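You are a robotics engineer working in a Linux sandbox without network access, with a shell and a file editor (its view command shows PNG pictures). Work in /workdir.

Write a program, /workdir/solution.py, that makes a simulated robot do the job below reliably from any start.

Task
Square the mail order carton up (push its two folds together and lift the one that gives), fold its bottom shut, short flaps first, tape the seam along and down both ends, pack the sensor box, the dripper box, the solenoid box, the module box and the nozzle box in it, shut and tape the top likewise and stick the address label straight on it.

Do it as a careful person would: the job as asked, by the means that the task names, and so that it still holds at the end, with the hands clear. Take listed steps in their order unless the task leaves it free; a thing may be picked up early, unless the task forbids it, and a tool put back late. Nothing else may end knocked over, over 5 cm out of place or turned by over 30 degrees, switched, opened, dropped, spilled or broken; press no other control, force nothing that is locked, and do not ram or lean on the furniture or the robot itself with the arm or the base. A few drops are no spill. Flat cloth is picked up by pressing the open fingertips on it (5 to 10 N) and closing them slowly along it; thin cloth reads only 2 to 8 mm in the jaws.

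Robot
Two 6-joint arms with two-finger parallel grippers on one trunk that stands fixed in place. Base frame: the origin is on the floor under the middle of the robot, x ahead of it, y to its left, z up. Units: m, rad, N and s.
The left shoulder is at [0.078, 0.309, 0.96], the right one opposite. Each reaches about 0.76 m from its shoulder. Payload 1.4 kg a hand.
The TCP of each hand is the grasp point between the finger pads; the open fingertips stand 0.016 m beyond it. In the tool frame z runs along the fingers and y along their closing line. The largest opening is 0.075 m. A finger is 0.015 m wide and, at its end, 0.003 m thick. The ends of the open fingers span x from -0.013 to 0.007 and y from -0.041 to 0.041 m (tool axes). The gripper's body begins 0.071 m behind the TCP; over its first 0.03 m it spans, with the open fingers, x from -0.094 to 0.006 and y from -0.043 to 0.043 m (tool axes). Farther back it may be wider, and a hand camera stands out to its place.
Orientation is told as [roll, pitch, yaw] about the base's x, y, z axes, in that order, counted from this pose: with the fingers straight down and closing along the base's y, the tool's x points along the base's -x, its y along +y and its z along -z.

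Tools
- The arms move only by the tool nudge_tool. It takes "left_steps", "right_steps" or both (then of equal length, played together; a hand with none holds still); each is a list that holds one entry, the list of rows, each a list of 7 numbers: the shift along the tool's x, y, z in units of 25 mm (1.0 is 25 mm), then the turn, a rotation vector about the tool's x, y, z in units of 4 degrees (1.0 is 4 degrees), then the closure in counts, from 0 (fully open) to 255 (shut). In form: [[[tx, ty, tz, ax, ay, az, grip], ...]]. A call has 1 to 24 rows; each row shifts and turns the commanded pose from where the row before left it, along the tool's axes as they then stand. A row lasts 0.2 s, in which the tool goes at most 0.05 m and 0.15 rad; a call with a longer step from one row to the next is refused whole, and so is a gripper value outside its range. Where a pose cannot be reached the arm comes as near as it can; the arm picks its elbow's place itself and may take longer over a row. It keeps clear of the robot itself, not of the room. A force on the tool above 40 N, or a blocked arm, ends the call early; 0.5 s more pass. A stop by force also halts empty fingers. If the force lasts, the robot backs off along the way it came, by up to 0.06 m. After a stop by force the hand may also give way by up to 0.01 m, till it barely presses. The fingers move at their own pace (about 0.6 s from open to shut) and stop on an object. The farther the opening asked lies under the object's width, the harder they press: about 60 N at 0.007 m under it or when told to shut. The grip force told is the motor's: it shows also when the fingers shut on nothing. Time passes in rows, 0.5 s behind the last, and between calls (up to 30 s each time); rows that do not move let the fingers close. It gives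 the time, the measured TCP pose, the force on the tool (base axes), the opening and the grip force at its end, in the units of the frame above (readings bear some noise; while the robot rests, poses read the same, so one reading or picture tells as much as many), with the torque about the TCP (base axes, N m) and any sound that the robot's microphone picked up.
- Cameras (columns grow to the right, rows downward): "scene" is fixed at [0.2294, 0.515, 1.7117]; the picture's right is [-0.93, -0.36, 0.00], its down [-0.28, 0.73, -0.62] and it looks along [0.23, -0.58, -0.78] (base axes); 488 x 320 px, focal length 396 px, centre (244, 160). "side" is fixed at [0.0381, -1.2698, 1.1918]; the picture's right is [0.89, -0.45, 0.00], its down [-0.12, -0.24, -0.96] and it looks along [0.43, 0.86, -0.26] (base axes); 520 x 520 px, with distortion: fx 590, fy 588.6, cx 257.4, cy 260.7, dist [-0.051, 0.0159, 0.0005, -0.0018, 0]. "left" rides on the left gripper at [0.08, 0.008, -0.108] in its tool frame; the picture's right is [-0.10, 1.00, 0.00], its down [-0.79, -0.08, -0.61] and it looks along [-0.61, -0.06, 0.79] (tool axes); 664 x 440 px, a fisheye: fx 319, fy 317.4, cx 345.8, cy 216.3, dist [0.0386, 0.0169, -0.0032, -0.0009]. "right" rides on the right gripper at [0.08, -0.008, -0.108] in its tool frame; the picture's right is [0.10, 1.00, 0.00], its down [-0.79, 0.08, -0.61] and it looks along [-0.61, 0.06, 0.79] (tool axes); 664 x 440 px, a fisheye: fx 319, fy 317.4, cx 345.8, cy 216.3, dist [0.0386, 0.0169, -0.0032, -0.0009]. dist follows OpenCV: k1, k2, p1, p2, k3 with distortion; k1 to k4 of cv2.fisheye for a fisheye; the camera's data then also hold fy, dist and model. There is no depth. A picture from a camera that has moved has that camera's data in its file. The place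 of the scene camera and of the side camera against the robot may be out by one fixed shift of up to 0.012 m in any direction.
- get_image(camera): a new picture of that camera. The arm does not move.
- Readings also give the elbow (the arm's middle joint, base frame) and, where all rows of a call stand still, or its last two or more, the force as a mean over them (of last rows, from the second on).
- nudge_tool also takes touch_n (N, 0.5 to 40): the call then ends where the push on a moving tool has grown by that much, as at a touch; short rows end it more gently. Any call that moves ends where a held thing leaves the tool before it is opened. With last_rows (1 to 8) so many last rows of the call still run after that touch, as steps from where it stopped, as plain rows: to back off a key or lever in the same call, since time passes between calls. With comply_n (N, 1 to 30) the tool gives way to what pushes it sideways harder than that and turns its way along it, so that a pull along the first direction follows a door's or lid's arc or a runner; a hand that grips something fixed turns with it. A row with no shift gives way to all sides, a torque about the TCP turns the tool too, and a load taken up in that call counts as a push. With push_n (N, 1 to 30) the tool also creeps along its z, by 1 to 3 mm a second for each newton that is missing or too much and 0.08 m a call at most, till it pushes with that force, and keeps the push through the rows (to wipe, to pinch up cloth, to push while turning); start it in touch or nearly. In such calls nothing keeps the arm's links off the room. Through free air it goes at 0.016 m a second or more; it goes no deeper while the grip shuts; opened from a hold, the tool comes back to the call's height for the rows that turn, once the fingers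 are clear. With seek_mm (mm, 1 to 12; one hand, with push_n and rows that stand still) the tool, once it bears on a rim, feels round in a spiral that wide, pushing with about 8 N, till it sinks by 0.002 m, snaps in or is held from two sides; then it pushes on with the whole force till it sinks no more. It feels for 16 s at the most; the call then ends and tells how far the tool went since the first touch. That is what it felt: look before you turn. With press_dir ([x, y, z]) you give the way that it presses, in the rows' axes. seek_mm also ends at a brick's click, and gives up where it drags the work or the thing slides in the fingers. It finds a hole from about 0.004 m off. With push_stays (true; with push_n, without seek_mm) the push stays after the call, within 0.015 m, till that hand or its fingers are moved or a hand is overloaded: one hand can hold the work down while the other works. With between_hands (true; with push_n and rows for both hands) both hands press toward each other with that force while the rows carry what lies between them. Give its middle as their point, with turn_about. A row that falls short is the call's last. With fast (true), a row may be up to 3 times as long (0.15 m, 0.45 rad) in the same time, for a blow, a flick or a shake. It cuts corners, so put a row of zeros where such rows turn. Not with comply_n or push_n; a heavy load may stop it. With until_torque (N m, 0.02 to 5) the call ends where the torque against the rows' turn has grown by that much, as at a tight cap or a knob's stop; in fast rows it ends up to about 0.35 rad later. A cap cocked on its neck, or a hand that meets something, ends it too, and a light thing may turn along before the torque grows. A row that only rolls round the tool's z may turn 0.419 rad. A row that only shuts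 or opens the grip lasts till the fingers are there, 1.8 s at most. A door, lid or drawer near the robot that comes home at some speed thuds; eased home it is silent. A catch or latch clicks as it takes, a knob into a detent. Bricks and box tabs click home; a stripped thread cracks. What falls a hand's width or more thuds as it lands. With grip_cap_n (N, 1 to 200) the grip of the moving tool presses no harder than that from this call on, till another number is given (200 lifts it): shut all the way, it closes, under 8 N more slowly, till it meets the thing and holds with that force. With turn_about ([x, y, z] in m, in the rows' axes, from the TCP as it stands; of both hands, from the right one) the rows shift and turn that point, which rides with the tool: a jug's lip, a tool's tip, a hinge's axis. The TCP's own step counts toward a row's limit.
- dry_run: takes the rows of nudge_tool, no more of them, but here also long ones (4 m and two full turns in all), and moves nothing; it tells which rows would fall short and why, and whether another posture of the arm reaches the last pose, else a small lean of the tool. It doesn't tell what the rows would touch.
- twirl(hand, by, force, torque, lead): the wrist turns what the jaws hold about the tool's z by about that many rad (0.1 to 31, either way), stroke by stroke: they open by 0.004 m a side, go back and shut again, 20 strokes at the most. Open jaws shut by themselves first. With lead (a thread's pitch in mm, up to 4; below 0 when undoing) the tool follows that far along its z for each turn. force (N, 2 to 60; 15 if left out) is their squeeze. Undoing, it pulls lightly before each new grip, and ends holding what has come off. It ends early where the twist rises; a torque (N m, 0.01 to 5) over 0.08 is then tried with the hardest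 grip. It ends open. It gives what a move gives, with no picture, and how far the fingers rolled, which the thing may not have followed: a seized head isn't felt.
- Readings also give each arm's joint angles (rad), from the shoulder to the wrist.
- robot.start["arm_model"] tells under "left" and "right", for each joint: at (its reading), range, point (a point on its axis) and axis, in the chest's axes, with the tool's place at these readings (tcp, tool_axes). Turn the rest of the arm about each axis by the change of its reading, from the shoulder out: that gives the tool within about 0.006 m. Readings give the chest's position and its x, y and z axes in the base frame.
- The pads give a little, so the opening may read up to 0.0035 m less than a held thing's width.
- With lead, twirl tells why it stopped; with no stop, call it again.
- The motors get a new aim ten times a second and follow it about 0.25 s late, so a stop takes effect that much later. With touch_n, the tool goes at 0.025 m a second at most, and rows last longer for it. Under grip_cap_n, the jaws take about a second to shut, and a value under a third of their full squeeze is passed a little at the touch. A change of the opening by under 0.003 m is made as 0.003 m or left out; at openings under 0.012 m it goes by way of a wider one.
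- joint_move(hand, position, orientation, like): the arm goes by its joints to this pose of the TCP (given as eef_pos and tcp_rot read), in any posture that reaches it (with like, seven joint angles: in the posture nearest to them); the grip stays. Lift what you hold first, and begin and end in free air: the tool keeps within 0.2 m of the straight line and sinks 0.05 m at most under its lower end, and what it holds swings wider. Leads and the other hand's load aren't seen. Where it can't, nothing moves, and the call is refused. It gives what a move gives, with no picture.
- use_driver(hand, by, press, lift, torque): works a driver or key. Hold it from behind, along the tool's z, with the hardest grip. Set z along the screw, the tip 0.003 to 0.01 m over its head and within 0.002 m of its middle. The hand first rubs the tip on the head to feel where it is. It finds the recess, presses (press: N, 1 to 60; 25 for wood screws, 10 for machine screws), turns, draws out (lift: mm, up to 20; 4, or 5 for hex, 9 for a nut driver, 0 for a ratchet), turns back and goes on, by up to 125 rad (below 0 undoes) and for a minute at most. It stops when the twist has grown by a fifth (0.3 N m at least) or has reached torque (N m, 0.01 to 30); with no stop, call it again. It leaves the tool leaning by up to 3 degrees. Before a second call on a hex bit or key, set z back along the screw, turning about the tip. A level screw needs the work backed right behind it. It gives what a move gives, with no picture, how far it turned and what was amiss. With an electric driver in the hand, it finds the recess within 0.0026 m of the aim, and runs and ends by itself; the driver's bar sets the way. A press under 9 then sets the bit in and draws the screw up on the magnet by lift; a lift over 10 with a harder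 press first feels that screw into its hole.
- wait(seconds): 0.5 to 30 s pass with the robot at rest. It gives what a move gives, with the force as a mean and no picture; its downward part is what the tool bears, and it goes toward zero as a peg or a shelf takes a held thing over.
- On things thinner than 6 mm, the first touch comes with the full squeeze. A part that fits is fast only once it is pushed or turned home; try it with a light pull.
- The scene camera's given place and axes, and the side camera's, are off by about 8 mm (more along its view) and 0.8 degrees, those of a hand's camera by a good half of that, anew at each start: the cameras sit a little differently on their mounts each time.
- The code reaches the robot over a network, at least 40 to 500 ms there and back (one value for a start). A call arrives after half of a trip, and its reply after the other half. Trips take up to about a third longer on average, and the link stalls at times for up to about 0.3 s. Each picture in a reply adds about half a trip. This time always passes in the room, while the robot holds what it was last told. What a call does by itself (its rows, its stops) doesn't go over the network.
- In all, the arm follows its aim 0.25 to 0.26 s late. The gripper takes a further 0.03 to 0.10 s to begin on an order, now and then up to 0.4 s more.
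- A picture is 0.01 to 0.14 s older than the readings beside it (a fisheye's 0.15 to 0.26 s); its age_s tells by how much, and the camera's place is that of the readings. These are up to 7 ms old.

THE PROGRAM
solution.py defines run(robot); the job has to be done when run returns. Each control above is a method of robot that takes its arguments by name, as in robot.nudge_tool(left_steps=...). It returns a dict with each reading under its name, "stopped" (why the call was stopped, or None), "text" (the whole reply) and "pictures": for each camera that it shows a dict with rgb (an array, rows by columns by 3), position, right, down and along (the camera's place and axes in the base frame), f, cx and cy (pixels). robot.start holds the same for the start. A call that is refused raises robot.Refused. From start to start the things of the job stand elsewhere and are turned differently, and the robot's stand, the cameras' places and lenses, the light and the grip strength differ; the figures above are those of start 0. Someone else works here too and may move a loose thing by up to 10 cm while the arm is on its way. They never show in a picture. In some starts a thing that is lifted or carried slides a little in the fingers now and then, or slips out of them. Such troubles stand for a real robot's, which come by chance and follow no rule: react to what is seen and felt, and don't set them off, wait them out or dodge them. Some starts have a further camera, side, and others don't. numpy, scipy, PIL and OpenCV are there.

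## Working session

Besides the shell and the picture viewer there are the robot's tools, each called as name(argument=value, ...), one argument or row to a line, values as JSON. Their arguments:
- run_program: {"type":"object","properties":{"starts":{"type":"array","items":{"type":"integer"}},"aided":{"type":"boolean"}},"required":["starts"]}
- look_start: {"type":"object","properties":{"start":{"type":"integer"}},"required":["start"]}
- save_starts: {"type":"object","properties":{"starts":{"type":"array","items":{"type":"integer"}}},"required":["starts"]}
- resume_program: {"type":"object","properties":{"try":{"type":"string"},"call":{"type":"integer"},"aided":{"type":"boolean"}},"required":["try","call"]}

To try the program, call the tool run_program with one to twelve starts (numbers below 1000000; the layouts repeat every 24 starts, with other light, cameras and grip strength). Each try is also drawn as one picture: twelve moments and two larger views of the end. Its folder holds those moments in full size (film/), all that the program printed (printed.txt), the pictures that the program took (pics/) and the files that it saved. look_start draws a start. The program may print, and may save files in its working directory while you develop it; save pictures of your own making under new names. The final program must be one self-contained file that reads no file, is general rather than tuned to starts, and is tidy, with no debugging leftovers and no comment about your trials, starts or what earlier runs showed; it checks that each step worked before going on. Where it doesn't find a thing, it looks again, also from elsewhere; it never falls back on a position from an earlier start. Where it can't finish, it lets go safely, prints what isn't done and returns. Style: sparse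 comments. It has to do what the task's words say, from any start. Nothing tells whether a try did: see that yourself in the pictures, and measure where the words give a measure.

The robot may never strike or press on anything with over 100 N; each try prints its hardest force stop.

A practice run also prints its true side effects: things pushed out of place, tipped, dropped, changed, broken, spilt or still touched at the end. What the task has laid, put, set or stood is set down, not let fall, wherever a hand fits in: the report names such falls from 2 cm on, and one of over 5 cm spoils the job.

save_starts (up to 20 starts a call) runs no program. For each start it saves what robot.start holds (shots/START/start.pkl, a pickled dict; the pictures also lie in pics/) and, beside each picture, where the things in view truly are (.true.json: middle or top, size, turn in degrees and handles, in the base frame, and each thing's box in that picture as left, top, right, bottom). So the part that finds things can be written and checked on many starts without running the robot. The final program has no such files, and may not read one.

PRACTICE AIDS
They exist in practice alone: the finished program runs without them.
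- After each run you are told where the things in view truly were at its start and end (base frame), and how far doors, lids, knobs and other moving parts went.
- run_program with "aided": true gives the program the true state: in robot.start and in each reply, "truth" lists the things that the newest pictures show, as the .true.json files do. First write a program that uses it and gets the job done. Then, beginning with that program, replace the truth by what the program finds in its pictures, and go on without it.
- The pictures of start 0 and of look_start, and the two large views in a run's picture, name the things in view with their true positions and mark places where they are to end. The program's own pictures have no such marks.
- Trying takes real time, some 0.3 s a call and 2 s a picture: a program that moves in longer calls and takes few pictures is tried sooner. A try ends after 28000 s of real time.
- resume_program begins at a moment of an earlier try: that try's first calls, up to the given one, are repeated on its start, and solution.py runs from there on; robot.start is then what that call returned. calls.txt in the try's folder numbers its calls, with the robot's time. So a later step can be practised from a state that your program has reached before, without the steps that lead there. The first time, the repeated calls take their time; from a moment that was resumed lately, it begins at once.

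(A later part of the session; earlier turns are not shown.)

```bash
cd /workdir && sed -n 1,400p src/job.py
```

```text
# ---------------------------------------------------------------- the job
GUN_PARTS = [([0.04, 0.007, 0], [0.052, 0.052, 0.029]), ([-0.09, -0.017, 0], [0.064, 0.012, 0.017]),
             ([0.125, -0.038, 0], [0.03, 0.025, 0.027])]
GUN_BALLS = np.array([[0.04 + 0.03 * math.cos(a), 0.007 + 0.03 * math.sin(a), 0, 0.03] for a in np.arange(6) * math.pi / 3]
                     + [[0.138, -0.044, z, 0.018] for z in (-0.012, 0.012)] + [[0.105, -0.03, 0, 0.026]]
                     + [[x, -0.017, 0, 0.017] for x in (-0.14, -0.11, -0.08, -0.05, -0.02)])
GUN_HIGH = TABLE + 0.029
ROLLER, ROLLER_R, TAPE_PULL = np.array([0.143, -0.051, 0]), 0.011, 1.0


FLOOR = TABLE + 2 * CARD
# where the boxes go: from the carton's middle away from the left arm, to the left, and up
SLOTS = {"module": (0.084, 0.031, 0), "nozzle": (0.017, 0.031, 0), "sensor": (0.071, -0.031, 0),
         "dripper": (0.073, -0.031, 0.04), "solenoid": (0.08, 0.031, 0.032)}
# where the carton stands for each part of the job: x, y and the heading of its seam
SHORT_FLAPS, TAPING, TIPPING, PACKING = (0.46, -0.14, -60 * D2R), (0.46, -0.14, -35 * D2R), (0.47, -0.1, 0), (0.45, -0.09, -45 * D2R)


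def standing(place):
    """An open carton that stands upright at a place."""
    M = pose([*place[:2], TABLE + CARD / 2 + HIGH_LONG], rz(place[2] - math.pi / 2) @ ry(-math.pi / 2))
    return Carton(M @ pose([0, 0, -WIDE / 2 - CARD / 2]), math.pi / 2, [[math.pi / 2] * 4, [0] * 4])


def arc(length, turn):
    return pose((length * np.sinc(turn / 2 / math.pi))[:, None] * rz(turn / 2)[..., 0], rz(turn))


def gun_grasp(tilt, flip):
    return pose([-0.07, -0.017, 0], frame(ry(-np.asarray(tilt, float)) @ -EZ, y=flip * EY))


class Job(Robot, Aided):
    def fixed(self, without=()):
        """Boxes that stand for all on the table but the carton."""
        boxes = [(pose([self.edge + 0.5, -0.1, TABLE - 0.03]), np.array([0.5, 1.0, 0.03]))] * ("table" not in without)
        if "gun" not in without and self.gun is not None:
            boxes += [(self.gun @ pose(p), np.array(half)) for p, half in GUN_PARTS]
        return boxes + [box for name, box in self.things.items() if name not in without]

    def everything(self, without=()):
        return self.fixed(without) + self.carton.boxes()

    def reach(self, arm, T, gap=None, without=(), hold=1):
        return self.go(arm, T, self.everything(without), gap, hold=hold)

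    def flat_plan(self):
        """How far to push the flat carton sideways, then ahead and round, so that both hands can work on it."""
        M = self.carton.middle
        yaw = math.atan2(M[1, 0], M[0, 0])
        side, ahead, turn = grid(np.arange(-24, 10, 2) / 100, np.arange(-8, 25) / 100, np.arange(-50, 31, 4) * D2R + 2 * D2R)
        moves = pose(np.outer(side, EY)) @ arc(ahead, turn)
        front = M @ moves @ inv(M) @ self.carton.T
        x, y = front[:, 0, 3], front[:, 1, 3]
        off = (np.maximum(0.535 + 0.5 * np.maximum(y + 0.25, 0) - x, 0) + np.maximum(x - 0.57, 0) + np.maximum(-0.28 - y, 0)
               + 0.15 * np.maximum(np.abs(yaw + turn + 0.15) - 0.1, 0))
        cost = 10 * off + np.abs(side) + np.abs(ahead) + 0.12 * (side != 0) + 0.12 * (ahead != 0) + 9 * (0.11 * np.abs(turn) > np.abs(ahead) + 1e-6)
        best = np.argsort(cost)[:400]
        rim = grid((-1, 0, 1), np.linspace(-1, 1, 7), (0,)).T * [HIGH_LONG + FLAP, (LONG + WIDE) / 2, 0] + [0, 0, 0.02]
        ends = M @ moves[best]
        room = box_distance(rim @ np.swapaxes(ends[:, :3, :3], 1, 2) + ends[:, None, :3, 3], self.fixed(("table", *SLOTS))).min(-1)
        k = best[np.argmin(cost[best] + 20 * np.maximum(0.025 - room, 0))]
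        return side[k], ahead[k], turn[k]

    def push_flat(self, contacts, normal, moves):
        """Pushes the flat carton by fingertips at points of its rim through moves, all given in its middle's frame."""
        c, M = self.carton, self.carton.middle
        frames = M @ np.concatenate([moves[:1], moves[:1], moves, moves[-1:]])
        back, up = np.r_[0.03, 0.02, [0] * len(moves), 0.02], np.r_[0.04, [0.003] * (len(moves) + 1), 0.03]
        states = [c.but(T=F @ inv(M) @ c.T) for F in frames]
        ways, partner = {}, None
        for arm, point in contacts.items():
            tips = [np.r_[apply(F, point - b * normal)[:2], TABLE + u] for F, b, u in zip(frames, back, up)]
            normals = unit(frames[:, :3, :3] @ normal - 2 * EZ)
            ways[arm] = self.tip_way(arm, tips, normals, states, range(12), partner, "pushing the flat carton")
            partner = arm.solve(ways[arm])[0]
        self.reach_both({arm: way[0] for arm, way in ways.items()}, 0)
        self.follow({arm: way[1] for arm, way in ways.items()}, 0.06)
        self.refine(*ways, within=0.002)
        self.follow({arm: way[2:] for arm, way in ways.items()}, 0.06)
        self.carton = states[-1]
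        self.see_carton('pushed')

    def place_flat(self):
        for _ in range(6):
            side, ahead, turn = self.flat_plan()
            print('flat', self.carton.T[:2, 3], side, ahead, turn / D2R)  #dev
            if side:
                normal, stroke = np.sign(side) * EY, np.linspace(0, min(abs(side), 0.1), 3)
                self.push_flat({self.arms[int(side > 0)]: -normal * (LONG + WIDE + CARD) / 2}, normal, pose(np.outer(stroke, normal)))
            elif ahead:
                normal, t = np.sign(ahead) * EX, np.linspace(0, 1, 4)
                self.push_flat({arm: 0.14 * arm.side * EY - (HIGH_LONG + FLAP) * normal for arm in self.arms}, normal, arc(ahead * t, turn * t))
            else:
                return

    def square(self):
        L, R, c = self.left, self.right, self.carton
        C, yaw = c.T, math.atan2(c.T[1, 0], c.T[0, 0])
        table, *rest = self.fixed()
        rim = np.array([-HIGH_LONG - FLAP, -0.025, CARD / 2])
        tips = apply(C, rim + [[-0.035, 0, 0.05], [-0.02, 0, 0.016], [0.010, 0, 0]])
        heading, lean, roll = grid(np.arange(-60, 21, 10), np.arange(35, 66, 5), np.arange(-120, 121, 15)) * D2R
        A = aimed(yaw + heading, lean, roll)
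        options = tip_pose(tips, A[:, None])
        opened = [box for a in (40, 90, 125) for box in c.but(shear=a * D2R).boxes(without=(0, 4, 8, 9, 10, 11))]
        pin = options[self.choose(L, options, rest, [table] + opened, 0, False, what="holding the lower layer",
                                  cost=np.abs(A[:, 2, 0]) + 0.3 * np.abs(heading) + np.abs(lean - 0.95))]

        def on_wall(angle, radius, off):
            a = angle * D2R
            return apply(C, [-0.03, -LONG / 2 - radius * math.cos(a) - off * math.sin(a),
                             CARD / 2 + radius * math.sin(a) - off * math.cos(a)])

        tips = [on_wall(2, 0.19, -0.05), on_wall(2, 0.188, 0.006), on_wall(2, 0.166, 0.008), on_wall(12, 0.164, 0.008),
                on_wall(25, 0.163, 0.009), on_wall(40, 0.158, 0.009), on_wall(55, 0.148, 0.007)]
        tips += [on_wall(a, 0.13, CARD) for a in (70, 85, 100, 113, 124, 138, 115, 95, 80)]
        heading, lean, roll = grid(np.arange(30, 101, 5), np.arange(30, 66, 5), np.arange(-120, 121, 15)) * D2R
        options = tip_pose(tips, aimed(yaw + heading, lean, roll)[:, None])
        hull = aimed(heading, lean, roll) @ FINGER_HULL.T
        ramp = np.arctan2(hull[:, 2], -hull[:, 1]).max(-1)
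        k = self.choose(R, options, rest, [table], 0, L.solve(pin[-1])[0], 2 * ramp, "lifting the fold")
        arc = options[k]
        print('ramp', ramp[k] / D2R, heading[k] / D2R, lean[k] / D2R, roll[k] / D2R)  #dev
        self.reach_both({L: pin[0], R: arc[0]}, 0)
        self.follow({L: pin[1], R: arc[1]}, 0.06)
        self.refine(L, R)
        self.follow({L: pin[2]}, 0.03)
        L.push = -16.0 * EZ
        self.settle(L)
        inward = unit(pin[2, :3, 3] - arc[2, :3, 3])
        for k, push, lift in ((1, 0, -3), (2, 4, -3), (3, 8, 1.5), (4, 6, 1.5), (5, 4, 1), (6, 2, 0)):
            R.push = push * inward + lift * EZ
            self.follow({R: arc[k]}, 0.04, hold=0)
        R.push = None
        self.follow({R: arc[7:-3]}, 0.08)
        self.link.wait(seconds=8)
        self.follow({R: arc[-3:]}, 0.08, hold=0)
        L.push = None
        self.follow({L: pin[::-1], R: pose(-0.05 * C[:3, 1]) @ arc[-1]}, 0.08)
        self.see_carton('square')

    def tumble(self, end, yaw, target):
        """Frames of the lying carton's middle as this end is raised and it comes to stand at a new place."""
        c = self.carton
        M = c.middle
        now = math.atan2(*((1 - 2 * end) * M[1::-1, 0]))
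        start = pose(M[:3, 3], rz(now))
        corners = np.vstack([apply(inv(start) @ P, h * grid(*[(-1, 1)] * 3).T) for P, h in c.boxes()])
        frames, angles = [], np.array([0, 3, 15, 30, 45, 62, 78, 90, 90])
        for t, angle, lift in zip((0, 0.1, 0.4, 0.7, 0.9, 1, 1, 1, 1), angles, (0, 0.025, 0.02, 0.018, 0.018, 0.018, 0.018, 0.02, 0)):
            A = rz(now + wrap(yaw - now) * min(t, angle / 70)) @ ry(angle * D2R)
            frames.append(pose([*(M[:2, 3] * (1 - t) + np.array(target) * t), TABLE + lift - (corners @ A[2]).min()], A))
        return np.array(frames)

    def stand_up(self, end, yaw, target):
        L, c = self.left, self.carton
        frames = self.tumble(end, yaw, target)
        plates = c.plates()[0]
        k = 4 + 4 * end + np.argmax(plates[:4, 2, 3])
        flap = inv(frames[0]) @ plates[k]
        heading, side, along = grid(np.arange(-65, 66, 5) * D2R, (1, -1), (-0.02, 0, 0.02))
        G = pose(np.c_[0 * along + flap[0, 3] - FLAP / 2 + 0.02, along, 0 * along + flap[2, 3]],
                 frame(rz(heading)[..., 0], y=side[:, None] * EZ))
        ways = frames @ G[:, None]
        ways = np.concatenate([ways[:, :1] @ pose([0, 0, -0.06]), ways], 1)
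        fits = self.rate(L, ways[:, :2], c.boxes(without=(k,)), gap=0.03, partner=False) > 0.3
        way = ways[self.choose(L, ways, self.fixed(), gap=0.03, partner=False, cost=20.0 * ~fits + 10 * np.abs(along), what="standing the carton up")]
        self.clear_of(L, way)
        self.reach(L, way[0], 0.06)
        self.refine(L, within=0.004)
        self.follow({L: way[1]}, 0.06)
        self.jaws({L: 0}, grip_cap_n=30)
        L.load = (0.1, apply(inv(way[1]), frames[0, :3, 3]))
        self.follow({L: way[2:9]}, 0.1)
        L.load = None
        self.follow({L: way[9]}, 0.03)
        self.jaws({L: 0.05}, grip_cap_n=200)
        self.follow({L: pose(0.05 * EZ) @ L.goal @ pose([0, 0, -0.02])}, 0.06)
        c.moved(frames[-1] @ inv(frames[0]))
        self.see_carton('stands')

    def tip_way(self, arm, tips, normals, states, touched, partner, what):
        """Poses of the shut fingertips that push along the normals at these points, as the carton goes through states."""
        heading, lean, roll = grid(np.arange(-75, 76, 15), np.arange(0, 81, 10), np.arange(-105, 106, 15)) * D2R
        A = aimed(arm.heading(tips[0]) + heading, lean, roll)
        table, *rest = self.fixed()
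        return self.thread(arm, tip_pose(np.array(tips)[:, None], A), [rest + s.boxes(without=touched) for s in states],
                           [[table] + [s.boxes()[k] for k in touched] for s in states], 0, partner, 1 - normals @ A[:, :, 2].T, what)

    def flap_way(self, arm, wall, states, offs, partner=None):
        end = self.carton.upper
        k = 4 + 4 * end + wall
        normals = np.array([s.plates()[0][k, :3, 2] for s in states])
        tips = [s.on_flap(end, wall, 0.07, 0, off) for s, off in zip(states, offs)]
        return self.tip_way(arm, tips, normals, states, (k,), partner, "folding a flap"), normals

    def by_side(self, walls):
        return dict(zip(self.arms, sorted(walls, key=lambda i: -self.carton.plates()[0][i, 1, 3])))

    def crease_way(self, wall, holder=None):
        """The hand and its poses that pinch an upright flap and turn it about its crease as far as there is room."""
        c, end = self.carton, self.carton.upper
        k, out = 4 + 4 * end + wall, (2 * end - 1) * EX
        along, lean, flip = grid(np.arange(-0.08, 0.081, 0.02) * (0.7 if wall % 2 else 1), np.arange(-60, 61, 10) * D2R, (1, -1))
        grasps = pose((FLAP / 2 - 0.014) * out + np.outer(along, EY), frame(rz(lean) @ -out, y=flip[:, None] * EZ))
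        angles = np.r_[c.flaps[end, wall], np.arange(15, 76, 10) * D2R]
        angles = angles[(angles == angles[0]) | (angles > angles[0] + 5 * D2R)]
        frames = np.array([c.folded(end, (wall,), a).plates()[0][k] for a in angles])
        ways = np.concatenate([frames[:1] @ pose(0.045 * out), frames]) @ grasps[:, None]
        avoid = self.fixed() + c.boxes(without=(k,))
        best = -np.inf, None
        for arm in self.arms if holder is None else [self.other(holder)]:
            q, margin = arm.solve(ways)
            room = np.c_[self.clearance(arm, q[:, :2], avoid, gap=0.05, partner=holder is not None),
                         self.clearance(arm, q[:, 2:], avoid, gap=0.0, partner=holder is not None)]
            score = np.minimum.accumulate(np.minimum(np.minimum(margin / 0.15, room / 0.012), 1), 1)[:, 1:]
            worth = 2 * score - 2 * (score < 0.3) + angles / (25 * D2R) - (3 * np.abs(along) + 0.2 * np.abs(lean))[:, None]
            i, j = np.unravel_index(np.argmax(worth - 9 * (angles < 40 * D2R)), worth.shape)
            if worth[i, j] > best[0]:
                best = worth[i, j], score[i, j], arm, ways[i, :j + 2], angles[:j + 1]
        return best[1:]

    def break_crease(self, wall, holder=None):
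        """Pinches a flap and bends it inward, pressing down so that the carton stays put."""
        score, arm, way, angles = self.crease_way(wall, holder)
        print('crease', wall, arm.hand, score.round(2), angles[-1] / D2R)  #dev
        if score < -0.2:
            raise Failed("no hand can bend a flap")
        if holder is None:
            self.clear_of(arm, way)
        self.reach(arm, way[0], 0.05)
        self.refine(arm, within=0.004)
        self.follow({arm: way[1]}, 0.08)
        self.jaws({arm: 0}, grip_cap_n=200)
        arm.push = -6.0 * EZ
        self.follow({arm: way[2:]}, 0.07)
        self.link.wait(seconds=5)
        self.see_carton('bent%d' % wall)  #dev
        arm.push = None
        rest = 0.68 * (angles[-1] - 12 * D2R)
        k = np.searchsorted(angles, rest)
        last = between(way[k], way[k + 1], (rest - angles[k - 1]) / (angles[k] - angles[k - 1]))
        self.follow({arm: [*way[:k:-1], last]}, 0.1)
        self.jaws({arm: 0.03})
        self.follow({arm: last @ inv(way[1]) @ way[0]}, 0.1)
        self.carton.flaps[self.carton.upper, wall] = rest
        self.see_carton('broken%d' % wall)

    def press_flaps(self, walls, lasts, force):
        """Presses two facing flaps in together, the left one first in lasts; gives the hands' ways back."""
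        c, end, walls = self.carton, self.carton.upper, self.by_side(walls)
        first = c.flaps[end, list(walls.values())].min()
        steps = np.linspace(first, max(lasts), max(2, round((max(lasts) - first) / (18 * D2R)) + 1))
        angles = np.minimum(np.r_[first, steps][:, None], lasts)
        states = [c.folded(end, walls.values(), a) for a in angles]
        ways, normals, partner = {}, {}, None
        for arm, wall in walls.items():
            ways[arm], normals[arm] = self.flap_way(arm, wall, states, np.r_[0.025, 0 * steps], partner)
            partner = arm.solve(ways[arm])[0]
        self.reach_both({arm: way[0] for arm, way in ways.items()}, 0)
        self.refine(*self.arms, within=0.003)
        for k in range(1, len(angles)):
            for arm in self.arms:
                arm.push = normals[arm][k] * force * min(k / 3, 1)
            self.follow({arm: ways[arm][k] for arm in self.arms}, 0.07, hold=0)
        self.link.wait(seconds=6)
        self.carton = states[-1]
        self.see_carton('held')  #dev
        return {arm: ways[arm][angles[:, i] > 0.45 * lasts[i]][::-1] for i, arm in enumerate(self.arms)}

    def let_go(self, ways):
        for arm in ways:
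            arm.push = None
        self.follow({arm: [*way, pose(0.03 * EZ) @ way[-1]] for arm, way in ways.items()}, 0.1)

    def fold_bottom(self):
        self.slide_carton(SHORT_FLAPS)
        for wall in (1, 3):
            self.break_crease(wall)
        self.let_go(self.press_flaps((1, 3), np.full(2, 132 * D2R), 5))
        self.carton.flaps[0, [1, 3]] = 85 * D2R
        self.see_carton('short')
        self.slide_carton(TAPING)
        self.break_crease(0)
        self.shut_long_flaps()

    def shut_long_flaps(self):
        end = self.carton.upper
        for wall in (0, 2):
            if self.carton.flaps[end, wall] < 15 * D2R:
                self.break_crease(wall)
        self.let_go(self.press_flaps((0, 2), np.full(2, 88 * D2R), 6.5))
        self.carton.flaps[end] = np.array([53, 88, 53, 88]) * D2R
        self.see_carton('long')

    def fold_top(self):
        L, R = self.arms
        self.slide_carton(TAPING)
        for wall in (1, 3):
            self.break_crease(wall)
        ways = self.press_flaps((1, 3), np.array([135, 86]) * D2R, 5)
        self.let_go({L: ways[L]})
        self.carton.flaps[1, self.by_side((1, 3))[L]] = 85 * D2R
        self.see_carton('short')
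        self.break_crease(max((0, 2), key=lambda wall: self.crease_way(wall, R)[0]), R)
        self.let_go({R: ways[R]})
        self.see_carton('latched')
        self.shut_long_flaps()

    def reach_both(self, goals, gap=None):
        """Brings both hands to their poses, first the one whose place isn't taken by the other."""
        order = sorted(goals, key=lambda arm: -self.clearance(arm, arm.solve(goals[arm])[0], ()))
        self.clear_of(order[0], goals[order[0]][None])
        for arm in order:
            self.reach(arm, goals[arm], gap)

    def park(self, arm):
        self.reach(arm, tip_pose([0.28, 0.47 * arm.side, 0.96], aimed(0.3 * arm.side, 0.15)))

    def foot_frame(self):
        """Frame on the table under the standing carton's middle, x along the seam and away from the robot."""
        S = self.seam_frame()
        return pose([*S[:2, 3], TABLE], S[:3, :3] @ rz(math.pi))

    def wall_way(self, arm, frames, high, offs, what):
        """Tool poses that keep both open fingertips on the long wall at the arm's side, as the carton goes through frames."""
        inward, about, lean = grid((1, -1), np.arange(-40, 41, 10) * D2R, np.arange(15, 76, 5) * D2R)
        normal = -arm.side * EY
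        A = frame(normal * np.cos(lean)[:, None] - ry(about)[..., 2] * np.sin(lean)[:, None], x=inward[:, None] * normal)
        tips = high * EZ - np.outer(WIDE / 2 + CARD + np.array(offs), normal)
        local = tip_pose(tips, A[:, None])
        shape = self.carton.but(T=inv(self.foot_frame()) @ self.carton.T)
        hull = np.vstack([PALM, FINGER[2:]])
        room = (box_distance(hull[:, :3] @ np.swapaxes(A, 1, 2) + local[:, np.argmin(offs), None, :3, 3], shape.boxes()) - hull[:, 3]).min(-1)
        cost = 20.0 * (room < 0.006) + 0.5 * np.abs(about) + 0.3 * lean
        options = frames @ local
        k = self.choose(arm, options, self.fixed(), (), 0.075, False, cost, what)
        print('wall', arm.hand, inward[k], about[k] / D2R, lean[k] / D2R, room[k])  #dev
        return options[k]

    def herd(self, target):
        """Slides the standing carton to a place (x, y, yaw) between the fingertips of both hands."""
        start, goal = self.foot_frame(), pose([*target[:2], TABLE], rz(target[2]))
        frames = np.array([between(start, goal, t) for t in (0, 0, 0, 0.33, 0.67, 1, 1)])
        ways = {arm: self.wall_way(arm, frames, 0.11, (0.04, 0.01, 0, 0, 0, 0, 0.03), "sliding the carton") for arm in self.arms}
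        self.reach_both({arm: way[0] for arm, way in ways.items()}, 0.075)
        self.follow({arm: way[1] for arm, way in ways.items()}, 0.08)
        self.refine(*self.arms, within=0.003)
        for k in range(2, 6):
            for arm in self.arms:
                arm.push = -2.5 * arm.side * frames[k, :3, 1]
            self.follow({arm: way[k] for arm, way in ways.items()}, 0.05, hold=0)
        for arm in self.arms:
            arm.push = None
        self.follow({arm: way[6] for arm, way in ways.items()}, 0.06)
        self.carton.moved(goal @ inv(start))
        self.see_carton('herded')

    def lay_down(self):
        """Tips the standing carton over onto the right hand, which stops its foot and then lets it down."""
        L, R, c, F = self.left, self.right, self.carton, self.foot_frame()
        foot = F @ pose([0, -WIDE / 2 - CARD, 0])
        tilts = foot @ pose(np.zeros(3), rx(np.array([0, 0, 0, 11, 24, 36, 48]) * D2R))
        tips = [apply(T, [0, WIDE + 2 * CARD + off, high]) for T, off, high in
                zip(tilts, (0.04, 0.01, 0, 0, 0, 0, 0), (0.14, 0.14, 0.14, 0.145, 0.15, 0.152, 0.154))]
        states = [c.but(T=T @ inv(foot) @ c.T) for T in tilts]
        push = self.tip_way(L, tips, -tilts[:, :3, 1], states, range(12), None, "tipping the carton")
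        tips = apply(foot, [[0, -y, z] for y, z in ((0.04, 0.04), (0.005, 0.016), (0.05, 0.016), (0.12, 0.014), (0.2, 0.01), (0.23, 0.02))])
        heading, lean, roll = grid(np.arange(-50, 11, 5), np.arange(40, 71, 5), np.arange(-120, 121, 15)) * D2R
        A = aimed(heading + math.pi / 2, lean, roll)
        hull = A @ FINGER_HULL.T
        ramp = np.arctan2(hull[:, 2], -hull[:, 1]).max(-1)
        table, *rest = self.fixed()
        stop = self.thread(R, tip_pose(tips[:, None], F[:3, :3] @ A), [rest] * 6, [[table]] * 6, 0, None, 3 * ramp, "letting the carton down")
        hull = F[:3, :3].T @ stop[:, :3, :3] @ FINGER_HULL.T; print('ramp', np.arctan2(hull[:, 2], -hull[:, 1]).max(-1) / D2R)  #dev
        self.reach_both({L: push[0], R: stop[0]}, 0)
        self.follow({L: push[1], R: stop[1]}, 0.06)
        self.refine(L, R, within=0.003)
        self.follow({L: push[2:5]}, 0.05)
        self.see_carton('tip16')  #dev
        self.follow({R: stop[2]}, 0.06)
        self.see_carton('tip20')  #dev
        self.follow({L: push[5:]}, 0.04)
        self.see_carton('tip46')  #dev
        self.follow({R: stop[3]}, 0.06)
        self.see_carton('tip70')  #dev
        self.follow({R: stop[4:]}, 0.05)
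        c.moved(foot @ pose(np.zeros(3), rx(math.pi / 2)) @ inv(foot))
        self.see_carton('lies')

    def gun_ways(self, gun, grasp):
        T = gun @ grasp
        return np.stack([pose(0.02 * EZ) @ T @ pose([0, 0, -0.05]), T, pose(0.04 * EZ) @ T], -3)

    def take_gun(self, grasp):
        R = self.right
        way = self.gun_ways(self.gun, grasp)
```

```bash
cd /workdir && sed -n 401,800p src/job.py
```

```text
        self.reach(R, way[0], 0.07)
        self.refine(R, within=0.003)
        self.follow({R: way[1]}, 0.06)
        self.refine(R, within=0.003)
        self.jaws({R: 0}, grip_cap_n=200)
        self.grasp = grasp
        R.load = (0.45, apply(inv(grasp), [0, 0.01, 0.01]))
        R.held = np.c_[apply(inv(grasp), GUN_BALLS[:, :3]), GUN_BALLS[:, 3]]
        self.follow({R: way[2]}, 0.06)
        self.gun = None

    def put_gun(self, gun):
        R = self.right
        way = self.gun_ways(gun, self.grasp)
        self.reach(R, way[2])
        self.refine(R, within=0.003)
        self.follow({R: way[1]}, 0.04)
        R.load = R.held = None
        self.settle(R)
        self.gun = gun
        self.jaws({R: 0.07})
        self.follow({R: way[0]}, 0.08)

    def stage_gun(self):
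        R = self.right
        x, y, yaw, tilt = grid(np.arange(0.38, 0.6, 0.02), np.arange(-0.8, -0.6, 0.02), np.arange(0, 101, 10) * D2R,
                               np.arange(0, 46, 15) * D2R)
        spots = pose(np.c_[x, y, 0 * x + GUN_HIGH], rz(yaw))
        grasp = gun_grasp(tilt, 1)
        ways = np.concatenate([self.gun_ways(self.gun, grasp), self.gun_ways(spots, grasp), self.gun_ways(spots, gun_grasp(0.1, -1))], 1)
        balls = GUN_BALLS[:, :3] @ np.swapaxes(spots[:, :3, :3], 1, 2) + spots[:, None, :3, 3]
        room = (box_distance(balls, self.everything(("gun", "table"))) - GUN_BALLS[:, 3]).min(-1)
        cost = 20.0 * (room < 0.08) + 20.0 * (balls[..., 0].min(-1) < self.edge + 0.03) + 8 * np.maximum(balls[..., 1].max(-1) + 0.65, 0)
        k = self.choose(R, ways, self.everything(("gun", "table")), partner=False, cost=cost, what="turning the tape gun")
        print('stage', x[k], y[k], yaw[k] / D2R, tilt[k] / D2R, R.solve(ways[k])[1])  #dev
        self.take_gun(grasp[k])
        self.put_gun(spots[k])

    def seam_frame(self):
        """Frame on the middle of the shut flaps: x along the seam toward the left, z up."""
        M = self.carton.middle
        yaw = wrap(math.atan2(M[1, 1], M[0, 1]) - 2.1, math.pi) + 2.1
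        return pose([*M[:2, 3], M[2, 3] + HIGH_LONG + CARD / 2], rz(yaw))

    def rolling(self, S, along, up, tilt):
        """The tool's pose with the gun's roller at this place in the seam's frame."""
        c, s = math.cos(tilt * D2R), math.sin(tilt * D2R)
        A = np.array([[s, -c, 0], [0, 0, 1], [-c, -s, 0]])
        return S @ pose(np.array([along, 0, up]) - A @ ROLLER, A) @ self.grasp

    def press_top(self, options, gap, partner, cost):
        """Sets the left hand down on the shut flaps, at the best of these poses that leaves the right arm room."""
        L, c = self.left, self.carton
        ways = pose(np.outer([0.075, 0.03, 0], EZ)) @ options[:, None]
        shut = c.folded(c.upper, (0, 2), math.pi / 2)
        score = self.rate(L, ways, self.fixed(), shut.boxes(), gap, False, cost=cost)
        best = np.argsort(cost - score)[:300]
        q = L.solve(options[best])[0]
        room = np.min([self.clearance(L, q, (), (), gap, p) for p in partner], 0)
        k = np.argmax(np.minimum(score[best], room / 0.025) - cost[best])
        print('hold', score[best[k]].round(2), room[k].round(3), q[k])  #dev
        if min(score[best[k]], room[k] / 0.015) < -0.2:
            raise Failed("the left hand can't hold the flaps")
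        way = ways[best[k]]
        self.reach(L, way[0], gap)
        self.refine(L, within=0.003)
        L.push = -8 * EZ
        self.follow({L: way[1]}, 0.06, hold=0)
        L.push = -20 * EZ
        self.follow({L: way[2]}, 0.04, hold=2)
        self.carton = shut

    def lift_off(self, arm, height=0.06):
        arm.push = None
        self.follow({arm: pose(height * EZ) @ arm.goal}, 0.08)

    def roller(self, S):
        return apply(inv(S) @ self.right.T @ inv(self.grasp), ROLLER)

    def roll(self, S, along, up, tilt, push=(0, 0), speed=0.04):
        """Rolls the gun to a place in the seam's frame, pressing by push; tells where the roller has got to."""
        R = self.right
        R.push = S[:3, :3] @ [push[0], 0, push[1]]
        self.follow({R: pose(self.drift * S[:3, 1]) @ self.rolling(S, along, up, tilt)}, speed)
        at = self.roller(S)
        self.drift = np.clip(self.drift - 0.5 * at[1], -0.012, 0.012)
        if getattr(self, 'verbose', 0): print('  roll', np.round([along * 1e3, up * 1e3, tilt]), push, '->', (at * 1e3).round(), felt(R) @ S[:3, :3] // 0.5 / 2)  #dev
        return at[0], at[2]

    def start_tape(self, S):
        L, R, r, end = self.left, self.right, ROLLER_R, LONG / 2 + CARD
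        partner = R.solve(np.array([self.rolling(S, a, r, -10) for a in (-end, -0.08, -0.035)]))[0]
        along, lean, twist, flip = grid((0.02, 0.035, 0.05), np.arange(-30, 61, 10) * D2R, np.arange(-20, 21, 10) * D2R, (1, -1))
        A = rz(twist) @ frame(ry(lean) @ -EZ, y=flip[:, None] * EY)
        self.press_top(S @ tip_pose(np.outer(along, EX), A), 0.075, partner, np.abs(twist) + 0.5 * np.abs(lean - 0.3) + 5 * along)
        R.point, self.drift = apply(inv(self.grasp), ROLLER), 0.0
        self.reach(R, self.rolling(S, -end - r - 0.03, -0.04, -10))
        self.refine(R, within=0.003)
        self.roll(S, -end - r, -0.04, -10)
        self.roll(S, -end - r, -0.04, -10, (7, 0))
        wall = self.roll(S, -end - r, -0.012, -10, (7, 1))[0]
        for up in np.arange(-0.002, 0.03, 0.005):
            if self.roll(S, wall, up, -10, (5, 1))[0] > wall + r:
                break
        else:
            raise Failed("the tape gun doesn't get over the edge")
        for along in np.linspace(wall + r + 0.022, -0.04, 3):
            at = self.roll(S, along, r, -10, (1, -8))
            if at[1] < 0:
                raise Failed("the tape gun has slipped off the top")

    def end_tape(self, S):
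        L, R, r, end = self.left, self.right, ROLLER_R, LONG / 2 + CARD
        self.lift_off(L)
        self.park(L)
        for along, tilt in ((0, -20), (0.045, -33), (0.085, -45)):
            top = self.roll(S, along, r, tilt, (1, -8))[1]
        partner = R.solve(np.array([self.rolling(S, *p) for p in ((0.09, r, -45), (end + r, -0.05, -48), (end + r, -0.04, -15))]))[0]
        heading, lean, spin, along, side = grid(np.arange(-75, 31, 15) * D2R, np.arange(25, 71, 15) * D2R, np.arange(-90, 91, 45) * D2R,
                                                (-0.06, -0.03, 0, 0.03), (-0.06, -0.045))
        options = tip_pose(apply(S, np.c_[along, side, 0 * side]), aimed(L.heading(S[:3, 3]) + heading, lean, spin))
        self.press_top(options, 0, partner, 0.3 * lean + 5 * np.abs(along + 0.02))
        for along in np.arange(end - 0.01, end + 0.04, 0.007):
            if self.roll(S, along, r, -48, (1, -6))[1] < top - r:
                break
        else:
            raise Failed("the tape gun doesn't get over the far edge")
        self.roll(S, end + r, top - r - 0.016, -48, (0, -1))
        for down in (0.018, 0.03, 0.045):
            self.roll(S, end + r, top - r - down, -48, (-7, -1))
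        for tilt in (-40, -32, -24, -16, -8):
            self.roll(S, end + max(r, 0.025 * math.sin((tilt + 64) * D2R)), -0.048, tilt, (-5, 0))
            if "snap" in self.link.last["text"]:
                break
        for along, up in ((0.03, -0.045), (0.04, 0), (0.02, 0.05)):
            self.roll(S, end + r + along, up, tilt)
        R.push, R.point = None, TIP * EZ
        self.lift_off(L)

    def tape(self):
        spot = self.gun
        self.park(self.left)
        self.take_gun(gun_grasp(0.1, -1))
        self.see_carton('gun')
        S = self.seam_frame()
        self.start_tape(S)
        self.end_tape(S)
        self.park(self.left)
        self.put_gun(spot)
        self.carton.flaps[self.carton.upper] = math.pi / 2
        self.see_carton('taped')

    def box_grasps(self, name):
        """Tool poses in a box's frame that take it from above, and what each costs."""
        half = self.things[name][1]
        turns = np.arange(4) if half[0] < 0.033 else np.array([0, 2])
        tilt, turn, along = grid(np.arange(-55, 56, 5) * D2R, turns, (-0.022, -0.011, 0, 0.011, 0.022))
        spot = np.c_[along, 0 * along, 0 * along + max(0.023 - half[2], half[2] - 0.014)]
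        G = pose(np.zeros(3), rz(turn * math.pi / 2)) @ pose(spot, aimed(0, tilt))
        keep = np.abs(along) < half[turn.astype(int) % 2] - 0.007
        return G[keep], (0.2 * np.abs(tilt) + 15 * np.abs(along) + 0.5 * (turn % 2))[keep]

    def box_balls(self, name, grasp):
        half = self.things[name][1]
        size = 0.7 * half[2]
        centres = grid((-1, 0, 1), (-1, 1), (-1, 1)).T * (half - 0.8 * size)
        return np.c_[apply(inv(grasp), centres), np.full(len(centres), size)]

    def rate_grasps(self, arm, name, T, carton=None):
        """Scores tool poses at which the open hand comes down on a box."""
        table, *rest = self.fixed((name,))
        ways = pose([[0, 0, 0], [0, 0, 0.04]]) @ T.reshape(-1, 1, 4, 4)
        score = self.rate(arm, ways, rest + (carton or self.carton).boxes(), [table], 0.075, False, keep=2500)
        return score.reshape(T.shape[:-2])

    def take_box(self, arm, name, P, grasp):
        T = P @ grasp
        self.clear_of(arm, T[None])
        self.reach(arm, pose(0.045 * EZ) @ T, 0.075)
        self.refine(arm, within=0.003)
        self.follow({arm: T}, 0.06)
        self.jaws({arm: 0}, grip_cap_n=14)
        arm.held = self.box_balls(name, grasp)
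        self.follow({arm: pose(0.045 * EZ) @ T}, 0.08)
        print('took', name, arm.gap, arm.force)  #dev

    def slot_grasps(self, name, carton):
        """The grasps with which the left hand can set a box into its slot, and what each costs."""
        G, cost = self.box_grasps(name)
        slot = self.slot(name, carton)
        gap = 2 * self.things[name][1][1] + 0.006
        ends = [box for k, box in enumerate(carton.boxes()) if k % 2]
        score = self.rate(self.left, (slot @ G)[:, None], ends, (), gap, False) - 9 * (np.abs(G[:, 1, 1]) < 0.5)
        keep = score > min(0.5, score.max() - 0.15)
        return G[keep], cost[keep] - score[keep]

    def slot(self, name, carton):
        M = carton.middle
        yaw = wrap(math.atan2(M[1, 1], M[0, 1]) + 0.7, math.pi) - 0.7
        return pose([*M[:2, 3], FLOOR + self.things[name][1][2]], rz(yaw)) @ pose(SLOTS[name])

    def free_spots(self, name):
        """Places on the table for a box, and what each is worth: most where it is out of the way and ready to be packed."""
        L, half = self.left, self.things[name][1]
        x, y, twist = grid(np.arange(self.edge + 0.045, 0.68, 0.025), np.arange(-0.1, self.rim - 0.04, 0.025), (-0.5, 0, 0.5))
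        spots = pose(np.c_[x, y, 0 * x + TABLE + half[2]], rz(np.arctan2(y - L.base[1], x - L.base[0]) + twist))
        rim = grid((-1, 0, 1), (-1, 0, 1), (0,)).T * half @ np.swapaxes(spots[:, :3, :3], 1, 2) + spots[:, None, :3, 3]
        room = box_distance(rim, self.everything((name, "table"))).min(-1)
        aside = box_distance(rim, self.work_zone()).min(-1) > 0.02
        keep = (room > 0.022) & (norm(spots[:, :3, 3] - self.things[name][0][:3, 3]) > 0.02)
        if not keep.any():
            raise Failed("there is no free spot for the %s box" % name)
        spots, packing = spots[keep], standing(PACKING)
        G, cost = self.slot_grasps(name, packing)
        ready = self.rate_grasps(L, name, spots[:, None] @ G[np.argsort(cost)[:4]], packing).max(1)
        worth = np.maximum(ready, -1) + (2 * aside + 8 * np.minimum(room, 0.045) + 0.5 * y)[keep]
        worth -= 8 * np.maximum(norm(spots[:, :2, 3] - L.base[:2]) - 0.55, 0)
        return np.vstack([spots, spots @ pose(np.zeros(3), rz(math.pi))]), np.tile(worth, 2)

    def restage(self, name):
        """Moves a box to a better spot; a hand that can't stand square to it takes it askew."""
        P, half = self.things[name]
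        spots, worth = self.free_spots(name)
        G, cost = self.box_grasps(name)
        twist, side = grid((0, -0.35, 0.35), (0, -0.2, 0.2, -0.38, 0.38))
        askew = P @ pose(np.outer(0.02 * np.abs(side), EZ), rz(twist) @ rx(side))
        cost = cost + np.outer(2.5 * np.abs(twist) + 4 * np.abs(side), 1 + 9 * (np.abs(G[:, 1, 1]) < 0.5))
        plans = []
        for arm in self.arms:
            picks = self.rate_grasps(arm, name, askew[:, None] @ G)
            totals = 2 * picks - cost
            some = np.argsort(-totals.max(0))[:20]
            skew = totals.argmax(0)[some]
            best = np.argsort(30 * np.maximum(norm(spots[:, :2, 3] - arm.base[:2]) - 0.62, 0) - worth)[:120]
            score = np.minimum(self.rate_grasps(arm, name, spots[best, None] @ G[some]), picks[skew, some])
            total = score + totals[skew, some] + worth[best, None] - 9 * (score < 0)
            i, j = np.unravel_index(total.argmax(), total.shape)
            plans.append((total[i, j], score[i, j], arm, askew[skew[j]], G[some[j]]))
        _, score, arm, taken, grasp = max(plans, key=lambda plan: plan[0])
        print('restage', name, arm.hand, score.round(2), (logr((inv(P) @ taken)[:3, :3]) / D2R).round()[::2])  #dev
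        if score < -0.3:
            raise Failed("no hand can take the %s box" % name)
        self.take_box(arm, name, taken, grasp)
        if arm.gap > 2 * half[int(abs(grasp[1, 1]) > 0.5)] + 0.002:
            grasp = inv(P) @ taken @ grasp
        score = self.rate_grasps(arm, name, spots @ grasp)
        spot = spots[np.argmax(score + worth - 9 * (score < 0))]
        print('   to', spot[:2, 3])  #dev
        self.reach(arm, pose(0.04 * EZ) @ spot @ grasp, without=(name,))
        self.refine(arm, within=0.004)
        self.follow({arm: pose(-0.002 * EZ) @ spot @ grasp}, 0.05)
        self.jaws({arm: 0.075})
        arm.held, self.things[name] = None, (spot, half)
        self.follow({arm: pose(0.05 * EZ) @ arm.goal}, 0.1)
        self.see_boxes(('scene',))

    def packing_grasp(self, name, carton):
        """The best grasp that takes a box from where it lies to its slot, and its score."""
        G, cost = self.slot_grasps(name, carton)
        score = self.rate_grasps(self.left, name, self.things[name][0] @ np.stack([G, pose(np.zeros(3), rz(math.pi)) @ G]), carton)
        turned, k = np.unravel_index(np.argmax(2 * score - cost), score.shape)
        return self.things[name][0] @ pose(np.zeros(3), rz(turned * math.pi)), G[k], score[turned, k]

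    def in_the_way(self, name):
        P, half = self.things[name]
        near = box_distance(apply(P, grid((-1, 0, 1), (-1, 0, 1), (0,)).T * half), self.work_zone()).min() < 0.005
        return near or self.packing_grasp(name, standing(PACKING))[2] < 0.1

    def work_zone(self):
        half = np.array([LONG / 2 + 0.015, WIDE / 2 + 0.015, 0.1])
        zone = [(pose([x, y, TABLE], rz(yaw)), half) for x, y, yaw in (SHORT_FLAPS, TAPING, TIPPING, PACKING)]
        return zone + [(self.carton.T, np.array([HIGH_LONG + FLAP, LONG / 2 + 0.025, 0.1]))] * bool(self.carton.shear < 0.5)

    def clear_work_zone(self):
        """Moves the boxes that are in the way, or that couldn't be taken later, to spots beside the work."""
        for _ in range(3):
            for name in sorted(SLOTS, key=lambda name: -self.things[name][0][1, 3]):
                if self.in_the_way(name):
                    try:
                        self.restage(name)
                    except Failed as e:
                        print('   ', e)  #dev

    def slot_way(self, name, grasp):
        """Tool poses from above the open carton down to a box's slot."""
        L, slot = self.left, self.slot(name, self.carton)
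        T = slot @ grasp
        along, row, high = apply(inv(slot), T[:3, 3]) + SLOTS[name] + [0, 0, FLOOR + self.things[name][1][2]]
        low = max(high + 0.03, 0.835)
        heights, rows = (0.985, 0.95, 0.915, (low + 0.915) / 2), (0, 0, 0.3 * row, 0.7 * row)
        s, lean = grid(np.arange(-0.03, 0.081, 0.01), np.arange(20, 61, 5) * D2R)
        F = slot @ pose(-np.array(SLOTS[name]))
        F[2, 3] = 0
        options = F @ np.array([pose(np.c_[s, 0 * s + y, 0 * s + z], aimed(0, lean)) for y, z in zip(rows, heights)])
        above = pose([0, 0, low - high] + 0.25 * (0.055 - along) * F[:3, 0]) @ T
        options = np.concatenate([options, np.broadcast_to(above, options[:1].shape)])
        held, L.held = L.held, self.box_balls(name, grasp)
        avoid = [box for k, box in enumerate(self.carton.boxes()) if k % 2]
        way = self.thread(L, options, [avoid] * 5, [()] * 5, 2 * self.things[name][1][1], what="reaching into the carton")
        L.held = held
        return np.concatenate([way, [T]])

    def pack_box(self, name):
        L = self.left
        for _ in range(3):
            P, grasp, score = self.packing_grasp(name, self.carton)
            print('pack', name, score.round(2))  #dev
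            if score > -0.1:
                break
            self.restage(name)
        else:
            raise Failed("the left hand can't take the " + name)
        way = self.slot_way(name, grasp)
        self.take_box(L, name, P, grasp)
        self.clear_of(L, way)
        self.reach(L, way[0], without=(name,))
        self.follow({L: way[1:-1]}, 0.08)
        self.refine(L, within=0.002)
        self.follow({L: pose(-0.002 * EZ) @ way[-1]}, 0.04)
        errs(self)  #dev
        self.jaws({L: L.gap + 0.009})
        L.held = None
        del self.things[name]
        self.follow({L: way[-2::-1]}, 0.1)

    def slide_carton(self, target):
        """Pinches an upright flap and slides the carton to a place (x, y, yaw)."""
        c, end = self.carton, self.carton.upper
        S, goal = self.foot_frame(), pose([*target[:2], TABLE], rz(target[2]))
        if np.all(np.array(apart(S, goal)) < [0.012, 0.06]):
            return
        moves = np.array([between(S, goal, t) for t in np.linspace(0, 1, 4)]) @ inv(S)
        walls = [i for i in range(4) if abs(c.flaps[end, i]) < 20 * D2R]
        wall, along, lean, flip = grid(walls, (-0.04, 0, 0.04), np.arange(-60, 61, 10) * D2R, (1, -1))
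        out = (2 * end - 1) * EX
        grasps = c.plates()[0][4 + 4 * end + wall.astype(int)] @ pose(
            (FLAP / 2 - 0.02) * out + np.outer(along, EY), frame(rz(lean) @ -out, y=flip[:, None] * EZ))
        ways = moves @ grasps[:, None]
        ways = np.concatenate([pose(0.05 * EZ) @ ways[:, :1], ways, pose(0.05 * EZ) @ ways[:, -1:]], 1)
        best = None
        for arm in self.arms:
            fits = np.zeros(len(wall), bool)
            for i in walls:
                fits[wall == i] = self.rate(arm, ways[wall == i, :2], c.boxes(without=(4 + 4 * end + i,)), gap=0.05, partner=False) > 0.4
            score = self.rate(arm, ways, self.fixed(), gap=0.05, partner=False) - 20.0 * ~fits - 5 * np.abs(along) - 0.2 * np.abs(lean)
            if best is None or score.max() > best[0]:
                best = score.max(), arm, ways[score.argmax()]
        score, arm, way = best
        print('slide', arm.hand, score)  #dev
        if score < -0.5:
            raise Failed("no hand can take the carton to its place")
        self.clear_of(arm, way)
        self.reach(arm, way[0], 0.05)
        self.refine(arm, within=0.004)
        self.follow({arm: way[1]}, 0.08)
        self.jaws({arm: 0}, grip_cap_n=60)
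        self.follow({arm: way[2:-1]}, 0.08)
        self.refine(arm, within=0.004)
        self.jaws({arm: 0.05})
        self.follow({arm: way[-1]}, 0.1)
        c.moved(moves[-1])
        self.see_carton('slid')

    def clear_of(self, arm, way):
        """Parks the other hand if it is in this one's way."""
        if self.clearance(arm, arm.solve(way)[0], ()).min() < 0.05:
            self.park(self.other(arm))
```

```bash
cd /workdir && cat src/aid.py src/dev.py; sed -n 52,60p src/arm.py; cat tmp/sq.py
```

```text
class Aided:
    """true state in place of pictures"""
    def aid_start(self):
        T = self.link.truth
        c = T['carton']
        self.carton = Carton(pose([*c['centre'][:2], TABLE + CARD / 2], rz((c['yaw'] + 90) * D2R)))
        self.edge, self.rim = 0.345, 0.38
        self.things = {}
        for n, t in T.items():
            if n.endswith(' box'):
                self.things[n[:-4]] = (pose(t['centre'], rz(t['yaw'] * D2R)), np.array(t['size']) / 2)
        l = T['address label']; P = pose(l['centre'], rz((l['yaw'] + 90) * D2R))
        self.things['feeder'] = (P @ pose([0.015, 0, -0.0375]), np.array([0.072, 0.06, 0.0375]))
        self.gun = pose([0.564, -0.616, 0.769], rz(10 * D2R))
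        self.things['board'] = (pose([0.93, -0.3, 0.9]), np.array([0.08, 0.26, 0.2]))
    def see_carton(self, tag='', cams=('scene', 'side')):
        seen = {}
        for cam in cams:
            r = self.link.get_image(camera=cam)
            if tag: cv2.imwrite('%s_%s.png' % (tag, cam), r['pictures'][cam]['rgb'][..., ::-1])
            seen.update({t['name'].replace('mail order ', ''): t for t in r['truth']})
        c = self.carton
        for n, t in seen.items():
            w = n.split()
            if w[0] != 'carton' or 'now' not in t: continue
            if w[2] == 'wall': c.shear = (180 - t['now'] if w[1] == 'back' else t['now']) * D2R
            else: c.flaps[int(w[2] == 'top'), WALLS.index(w[1])] = t['now'] * D2R
        idx, P = ([0], [seen['carton']['centre']]) if 'carton' in seen else ([], [])
        for n, t in seen.items():
            w = n.split()
            if w[0] == 'carton' and 'now' in t:
                idx.append(WALLS.index(w[1]) + {'wall': 0, 'bottom': 4, 'top': 8}[w[2]]); P.append(t['centre'])
        if len(idx) < 3: print('few parts seen'); return c
        loc = c.but(T=np.eye(4)).plates()[0][idx, :3, 3]; P = np.array(P)
        R = Rot.align_vectors(P - P.mean(0), loc - loc.mean(0))[0].as_matrix()
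        c.T = pose(P.mean(0) - R @ loc.mean(0), R)
        m = c.middle
        print('[%d %.0fs] %s mid %s X %s Y %s shear %.0f flaps %s %s' % (self.link.n, self.link.t, tag, m[:3, 3], m[:3, 0].round(2), m[:3, 1].round(2), c.shear / D2R, *(c.flaps / D2R).round().astype(int)))
        return c
    def see_boxes(self, cams=('scene', 'side')):
        for cam in cams:
            for t in self.link.get_image(camera=cam)['truth']:
                if t['name'].endswith(' box'):
                    n = t['name'][:-4]; P = pose(t['centre'], rz(t['yaw'] * D2R))
                    if n in self.things: self.things[n] = (P, np.array(t['size']) / 2)
                    else: print('  packed', n, apply(inv(self.foot_frame()), P[:3, 3]), t['yaw'])


import pickle, os, time
np.set_printoptions(precision=3, suppress=True, linewidth=200)
class Link:
    def __init__(self, robot, n=0):
        self.robot, self.n, self.start, self.Refused = robot, n, robot.start, robot.Refused
        self.truth = {}; self.t = 0
        self.note(robot.start)
    def note(self, r):
        for t in r.get('truth', []) or []:
            self.truth[t['name'].replace('mail order ', '')] = t
    def __getattr__(self, name):
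        def call(**kw):
            r = getattr(self.robot, name)(**kw)
            self.n += 1; self.note(r); self.last = r; self.t = r.get('time_s', self.t)
            for line in r['text'].split('\n'):
                if 'heard' in line or 'sound' in line: print('   [%d] %s' % (self.n, line))
            return r
        return call

def save(b, name):
    d = {k: v for k, v in b.__dict__.items() if k != 'link'}
    pickle.dump((b.link.n, pack(d), b.link.truth), open('ck_%s.pkl' % name, 'wb'))
    print('checkpoint', name, 'call', b.link.n)
def pack(d):
    import io
    class P(pickle.Pickler):
        def reducer_override(self, o):
            if type(o).__name__ in ('Arm', 'Carton', 'View'): return (dict, ([('_cls', type(o).__name__)] + list(o.__dict__.items()),))
            return NotImplemented
    f = io.BytesIO(); P(f).dump(d); return f.getvalue()
def unpack(o, memo):
    if isinstance(o, dict) and '_cls' in o:
        if id(o) not in memo:
            x = memo[id(o)] = object.__new__(globals()[o['_cls']]); x.__dict__.update({k: unpack(v, memo) for k, v in o.items() if k != '_cls'})
        return memo[id(o)]
    if isinstance(o, dict): return {k: unpack(v, memo) for k, v in o.items()}
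    if isinstance(o, (list, tuple)): return type(o)(unpack(v, memo) for v in o)
    return o
def load(robot, run, name):
    import glob
    n, d, truth = pickle.load(open(glob.glob('/workdir/runs/%03d_*/ck_%s.pkl' % (run, name))[0], 'rb'))
    b = Job.__new__(Job); b.__dict__.update(unpack(pickle.loads(d), {}))
    b.link = Link(robot, n); b.link.truth = {**truth, **b.link.truth}
    return b
def fresh(robot, s=0):
    b = Job(Link(robot))
    for a in b.arms:
        a.cal = pickle.load(open('/workdir/tmp/cal%d%s.pkl' % (s, a.hand), 'rb'))[:30]
        b.sync(a)
    b.aid_start()
    return b
def pics(b,tag,cams=('side',)):
    for c in cams:
        r=b.link.get_image(camera=c); cv2.imwrite('%s_%s.png'%(tag,c),r['pictures'][c]['rgb'][...,::-1])
def errs(b):
    for a in b.arms:
        if a.hand[0] in getattr(b, 'shown', 'lr'): print('     ', a.hand[0], 'err mm', ((a.T - a.goal)[:3, 3] * 1e3).round(0), 'deg', (logr(a.T[:3, :3] @ a.goal[:3, :3].T) / D2R).round(0), 'F', a.force, 'gap', a.gap)
def felt(a):
    pts, axes, T = chain(a.hand, a.q)
    J = np.cross(axes, apply(T, a.point) - pts)
    tau = STIFF * (a.q_cmd - a.leads[a.way, np.arange(6)] - a.q) - (weight_torques(a.hand, a.q, a.load) - weight_torques(a.hand, a.q)) * -1
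    w = np.array([1, .5, .6, 3, 4, 4.])
    return np.linalg.lstsq(J * w[:, None], tau * w, rcond=None)[0]
def gunshot(b,tag,S,cams=('side','scene')):
    R=b.right; p=apply(inv(S),apply(R.T,R.point)); tr=''
    for cam in cams:
        r=b.link.get_image(camera=cam); cv2.imwrite('%s_%s.png'%(tag,cam),r['pictures'][cam]['rgb'][...,::-1])
        for t in r['truth']:
            if 'tape' in t['name'] and 'gun' not in t['name']: tr=str(t)[:300]
    G=inv(S)@R.T@inv(b.grasp)
    print(' [%d]'%b.link.n,tag,'roller',(p*1e3).round(0),'tilt %.0f'%(math.atan2(G[0,0],-G[2,0])/D2R),'F',(felt(R)@S[:3,:3]).round(1),'gap',R.gap,tr)
def peek(b,arm,target,eye_dir,dist,tag):
    """points the hand's camera at a target from a direction"""
    d=unit(eye_dir); roll,j1,j2=grid(np.arange(-180,180,15)*D2R,(-0.3,0,0.3),(-0.5,-0.25,0))
    up=np.array([-d[1],d[0],0.]); C=pose(np.array(target)+d*dist,frame(-d,x=up)@rz(roll)@ry(j1)@rx(j2))
    T=C@inv(arm.mount); k=b.choose(arm,T[:,None],b.everything(),cost=abs(j1)+abs(j2))
    b.reach(arm,T[k]); r=b.link.get_image(camera=arm.hand); cv2.imwrite(tag+'.png',r['pictures'][arm.hand]['rgb'][...,::-1])

class Arm:
    def __init__(self, hand):
        self.hand, self.side = hand, SIDE[hand]
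        self.base = np.array([0.06, 0.3 * self.side, 0.96])
        self.cal = CAL_MEAN.copy()
        self.grip, self.gap = 0.0, 0.075
        self.load = self.push = self.held = None
        self.point = TIP * EZ
import sys
exec(open('/workdir/tmp/bx.py').read().split('for s in map')[0])
for s in range(24):
    f=Fake(s); b=Job(Link(f)); [b.sync(a) for a in b.arms]
    T=b.link.truth; T.setdefault('carton',{'centre':[0,0],'yaw':0}); b.aid_start(); del b.things["board"]; b.carton=flat(T); b.gun=None
    g=T.get('red tape gun')
    if g: b.gun=pose(g['centre'],rz(g['yaw']*D2R))
    b.edge=min(0.345,min(v[0][0,3] for v in b.things.values())-0.04); b.things={k:v for k,v in b.things.items() if k not in SLOTS}
    out=io.StringIO(); t=time.time()
    with contextlib.redirect_stdout(out):
        try:
            b.stage_gun() if g else 0; b.place_flat(); b.square(); b.carton.shear=math.pi/2; b.stand_up(0,28*D2R,(0.455,-0.12))
        except Exception as e: print('FAIL',repr(e))
    print(s,flat(T).T[:2,3].round(2),round(math.atan2(flat(T).T[1,0],flat(T).T[0,0])/D2R),' | '.join(l.strip()[:50] for l in out.getvalue().split('\n') if l and 'ramp' not in l))
```

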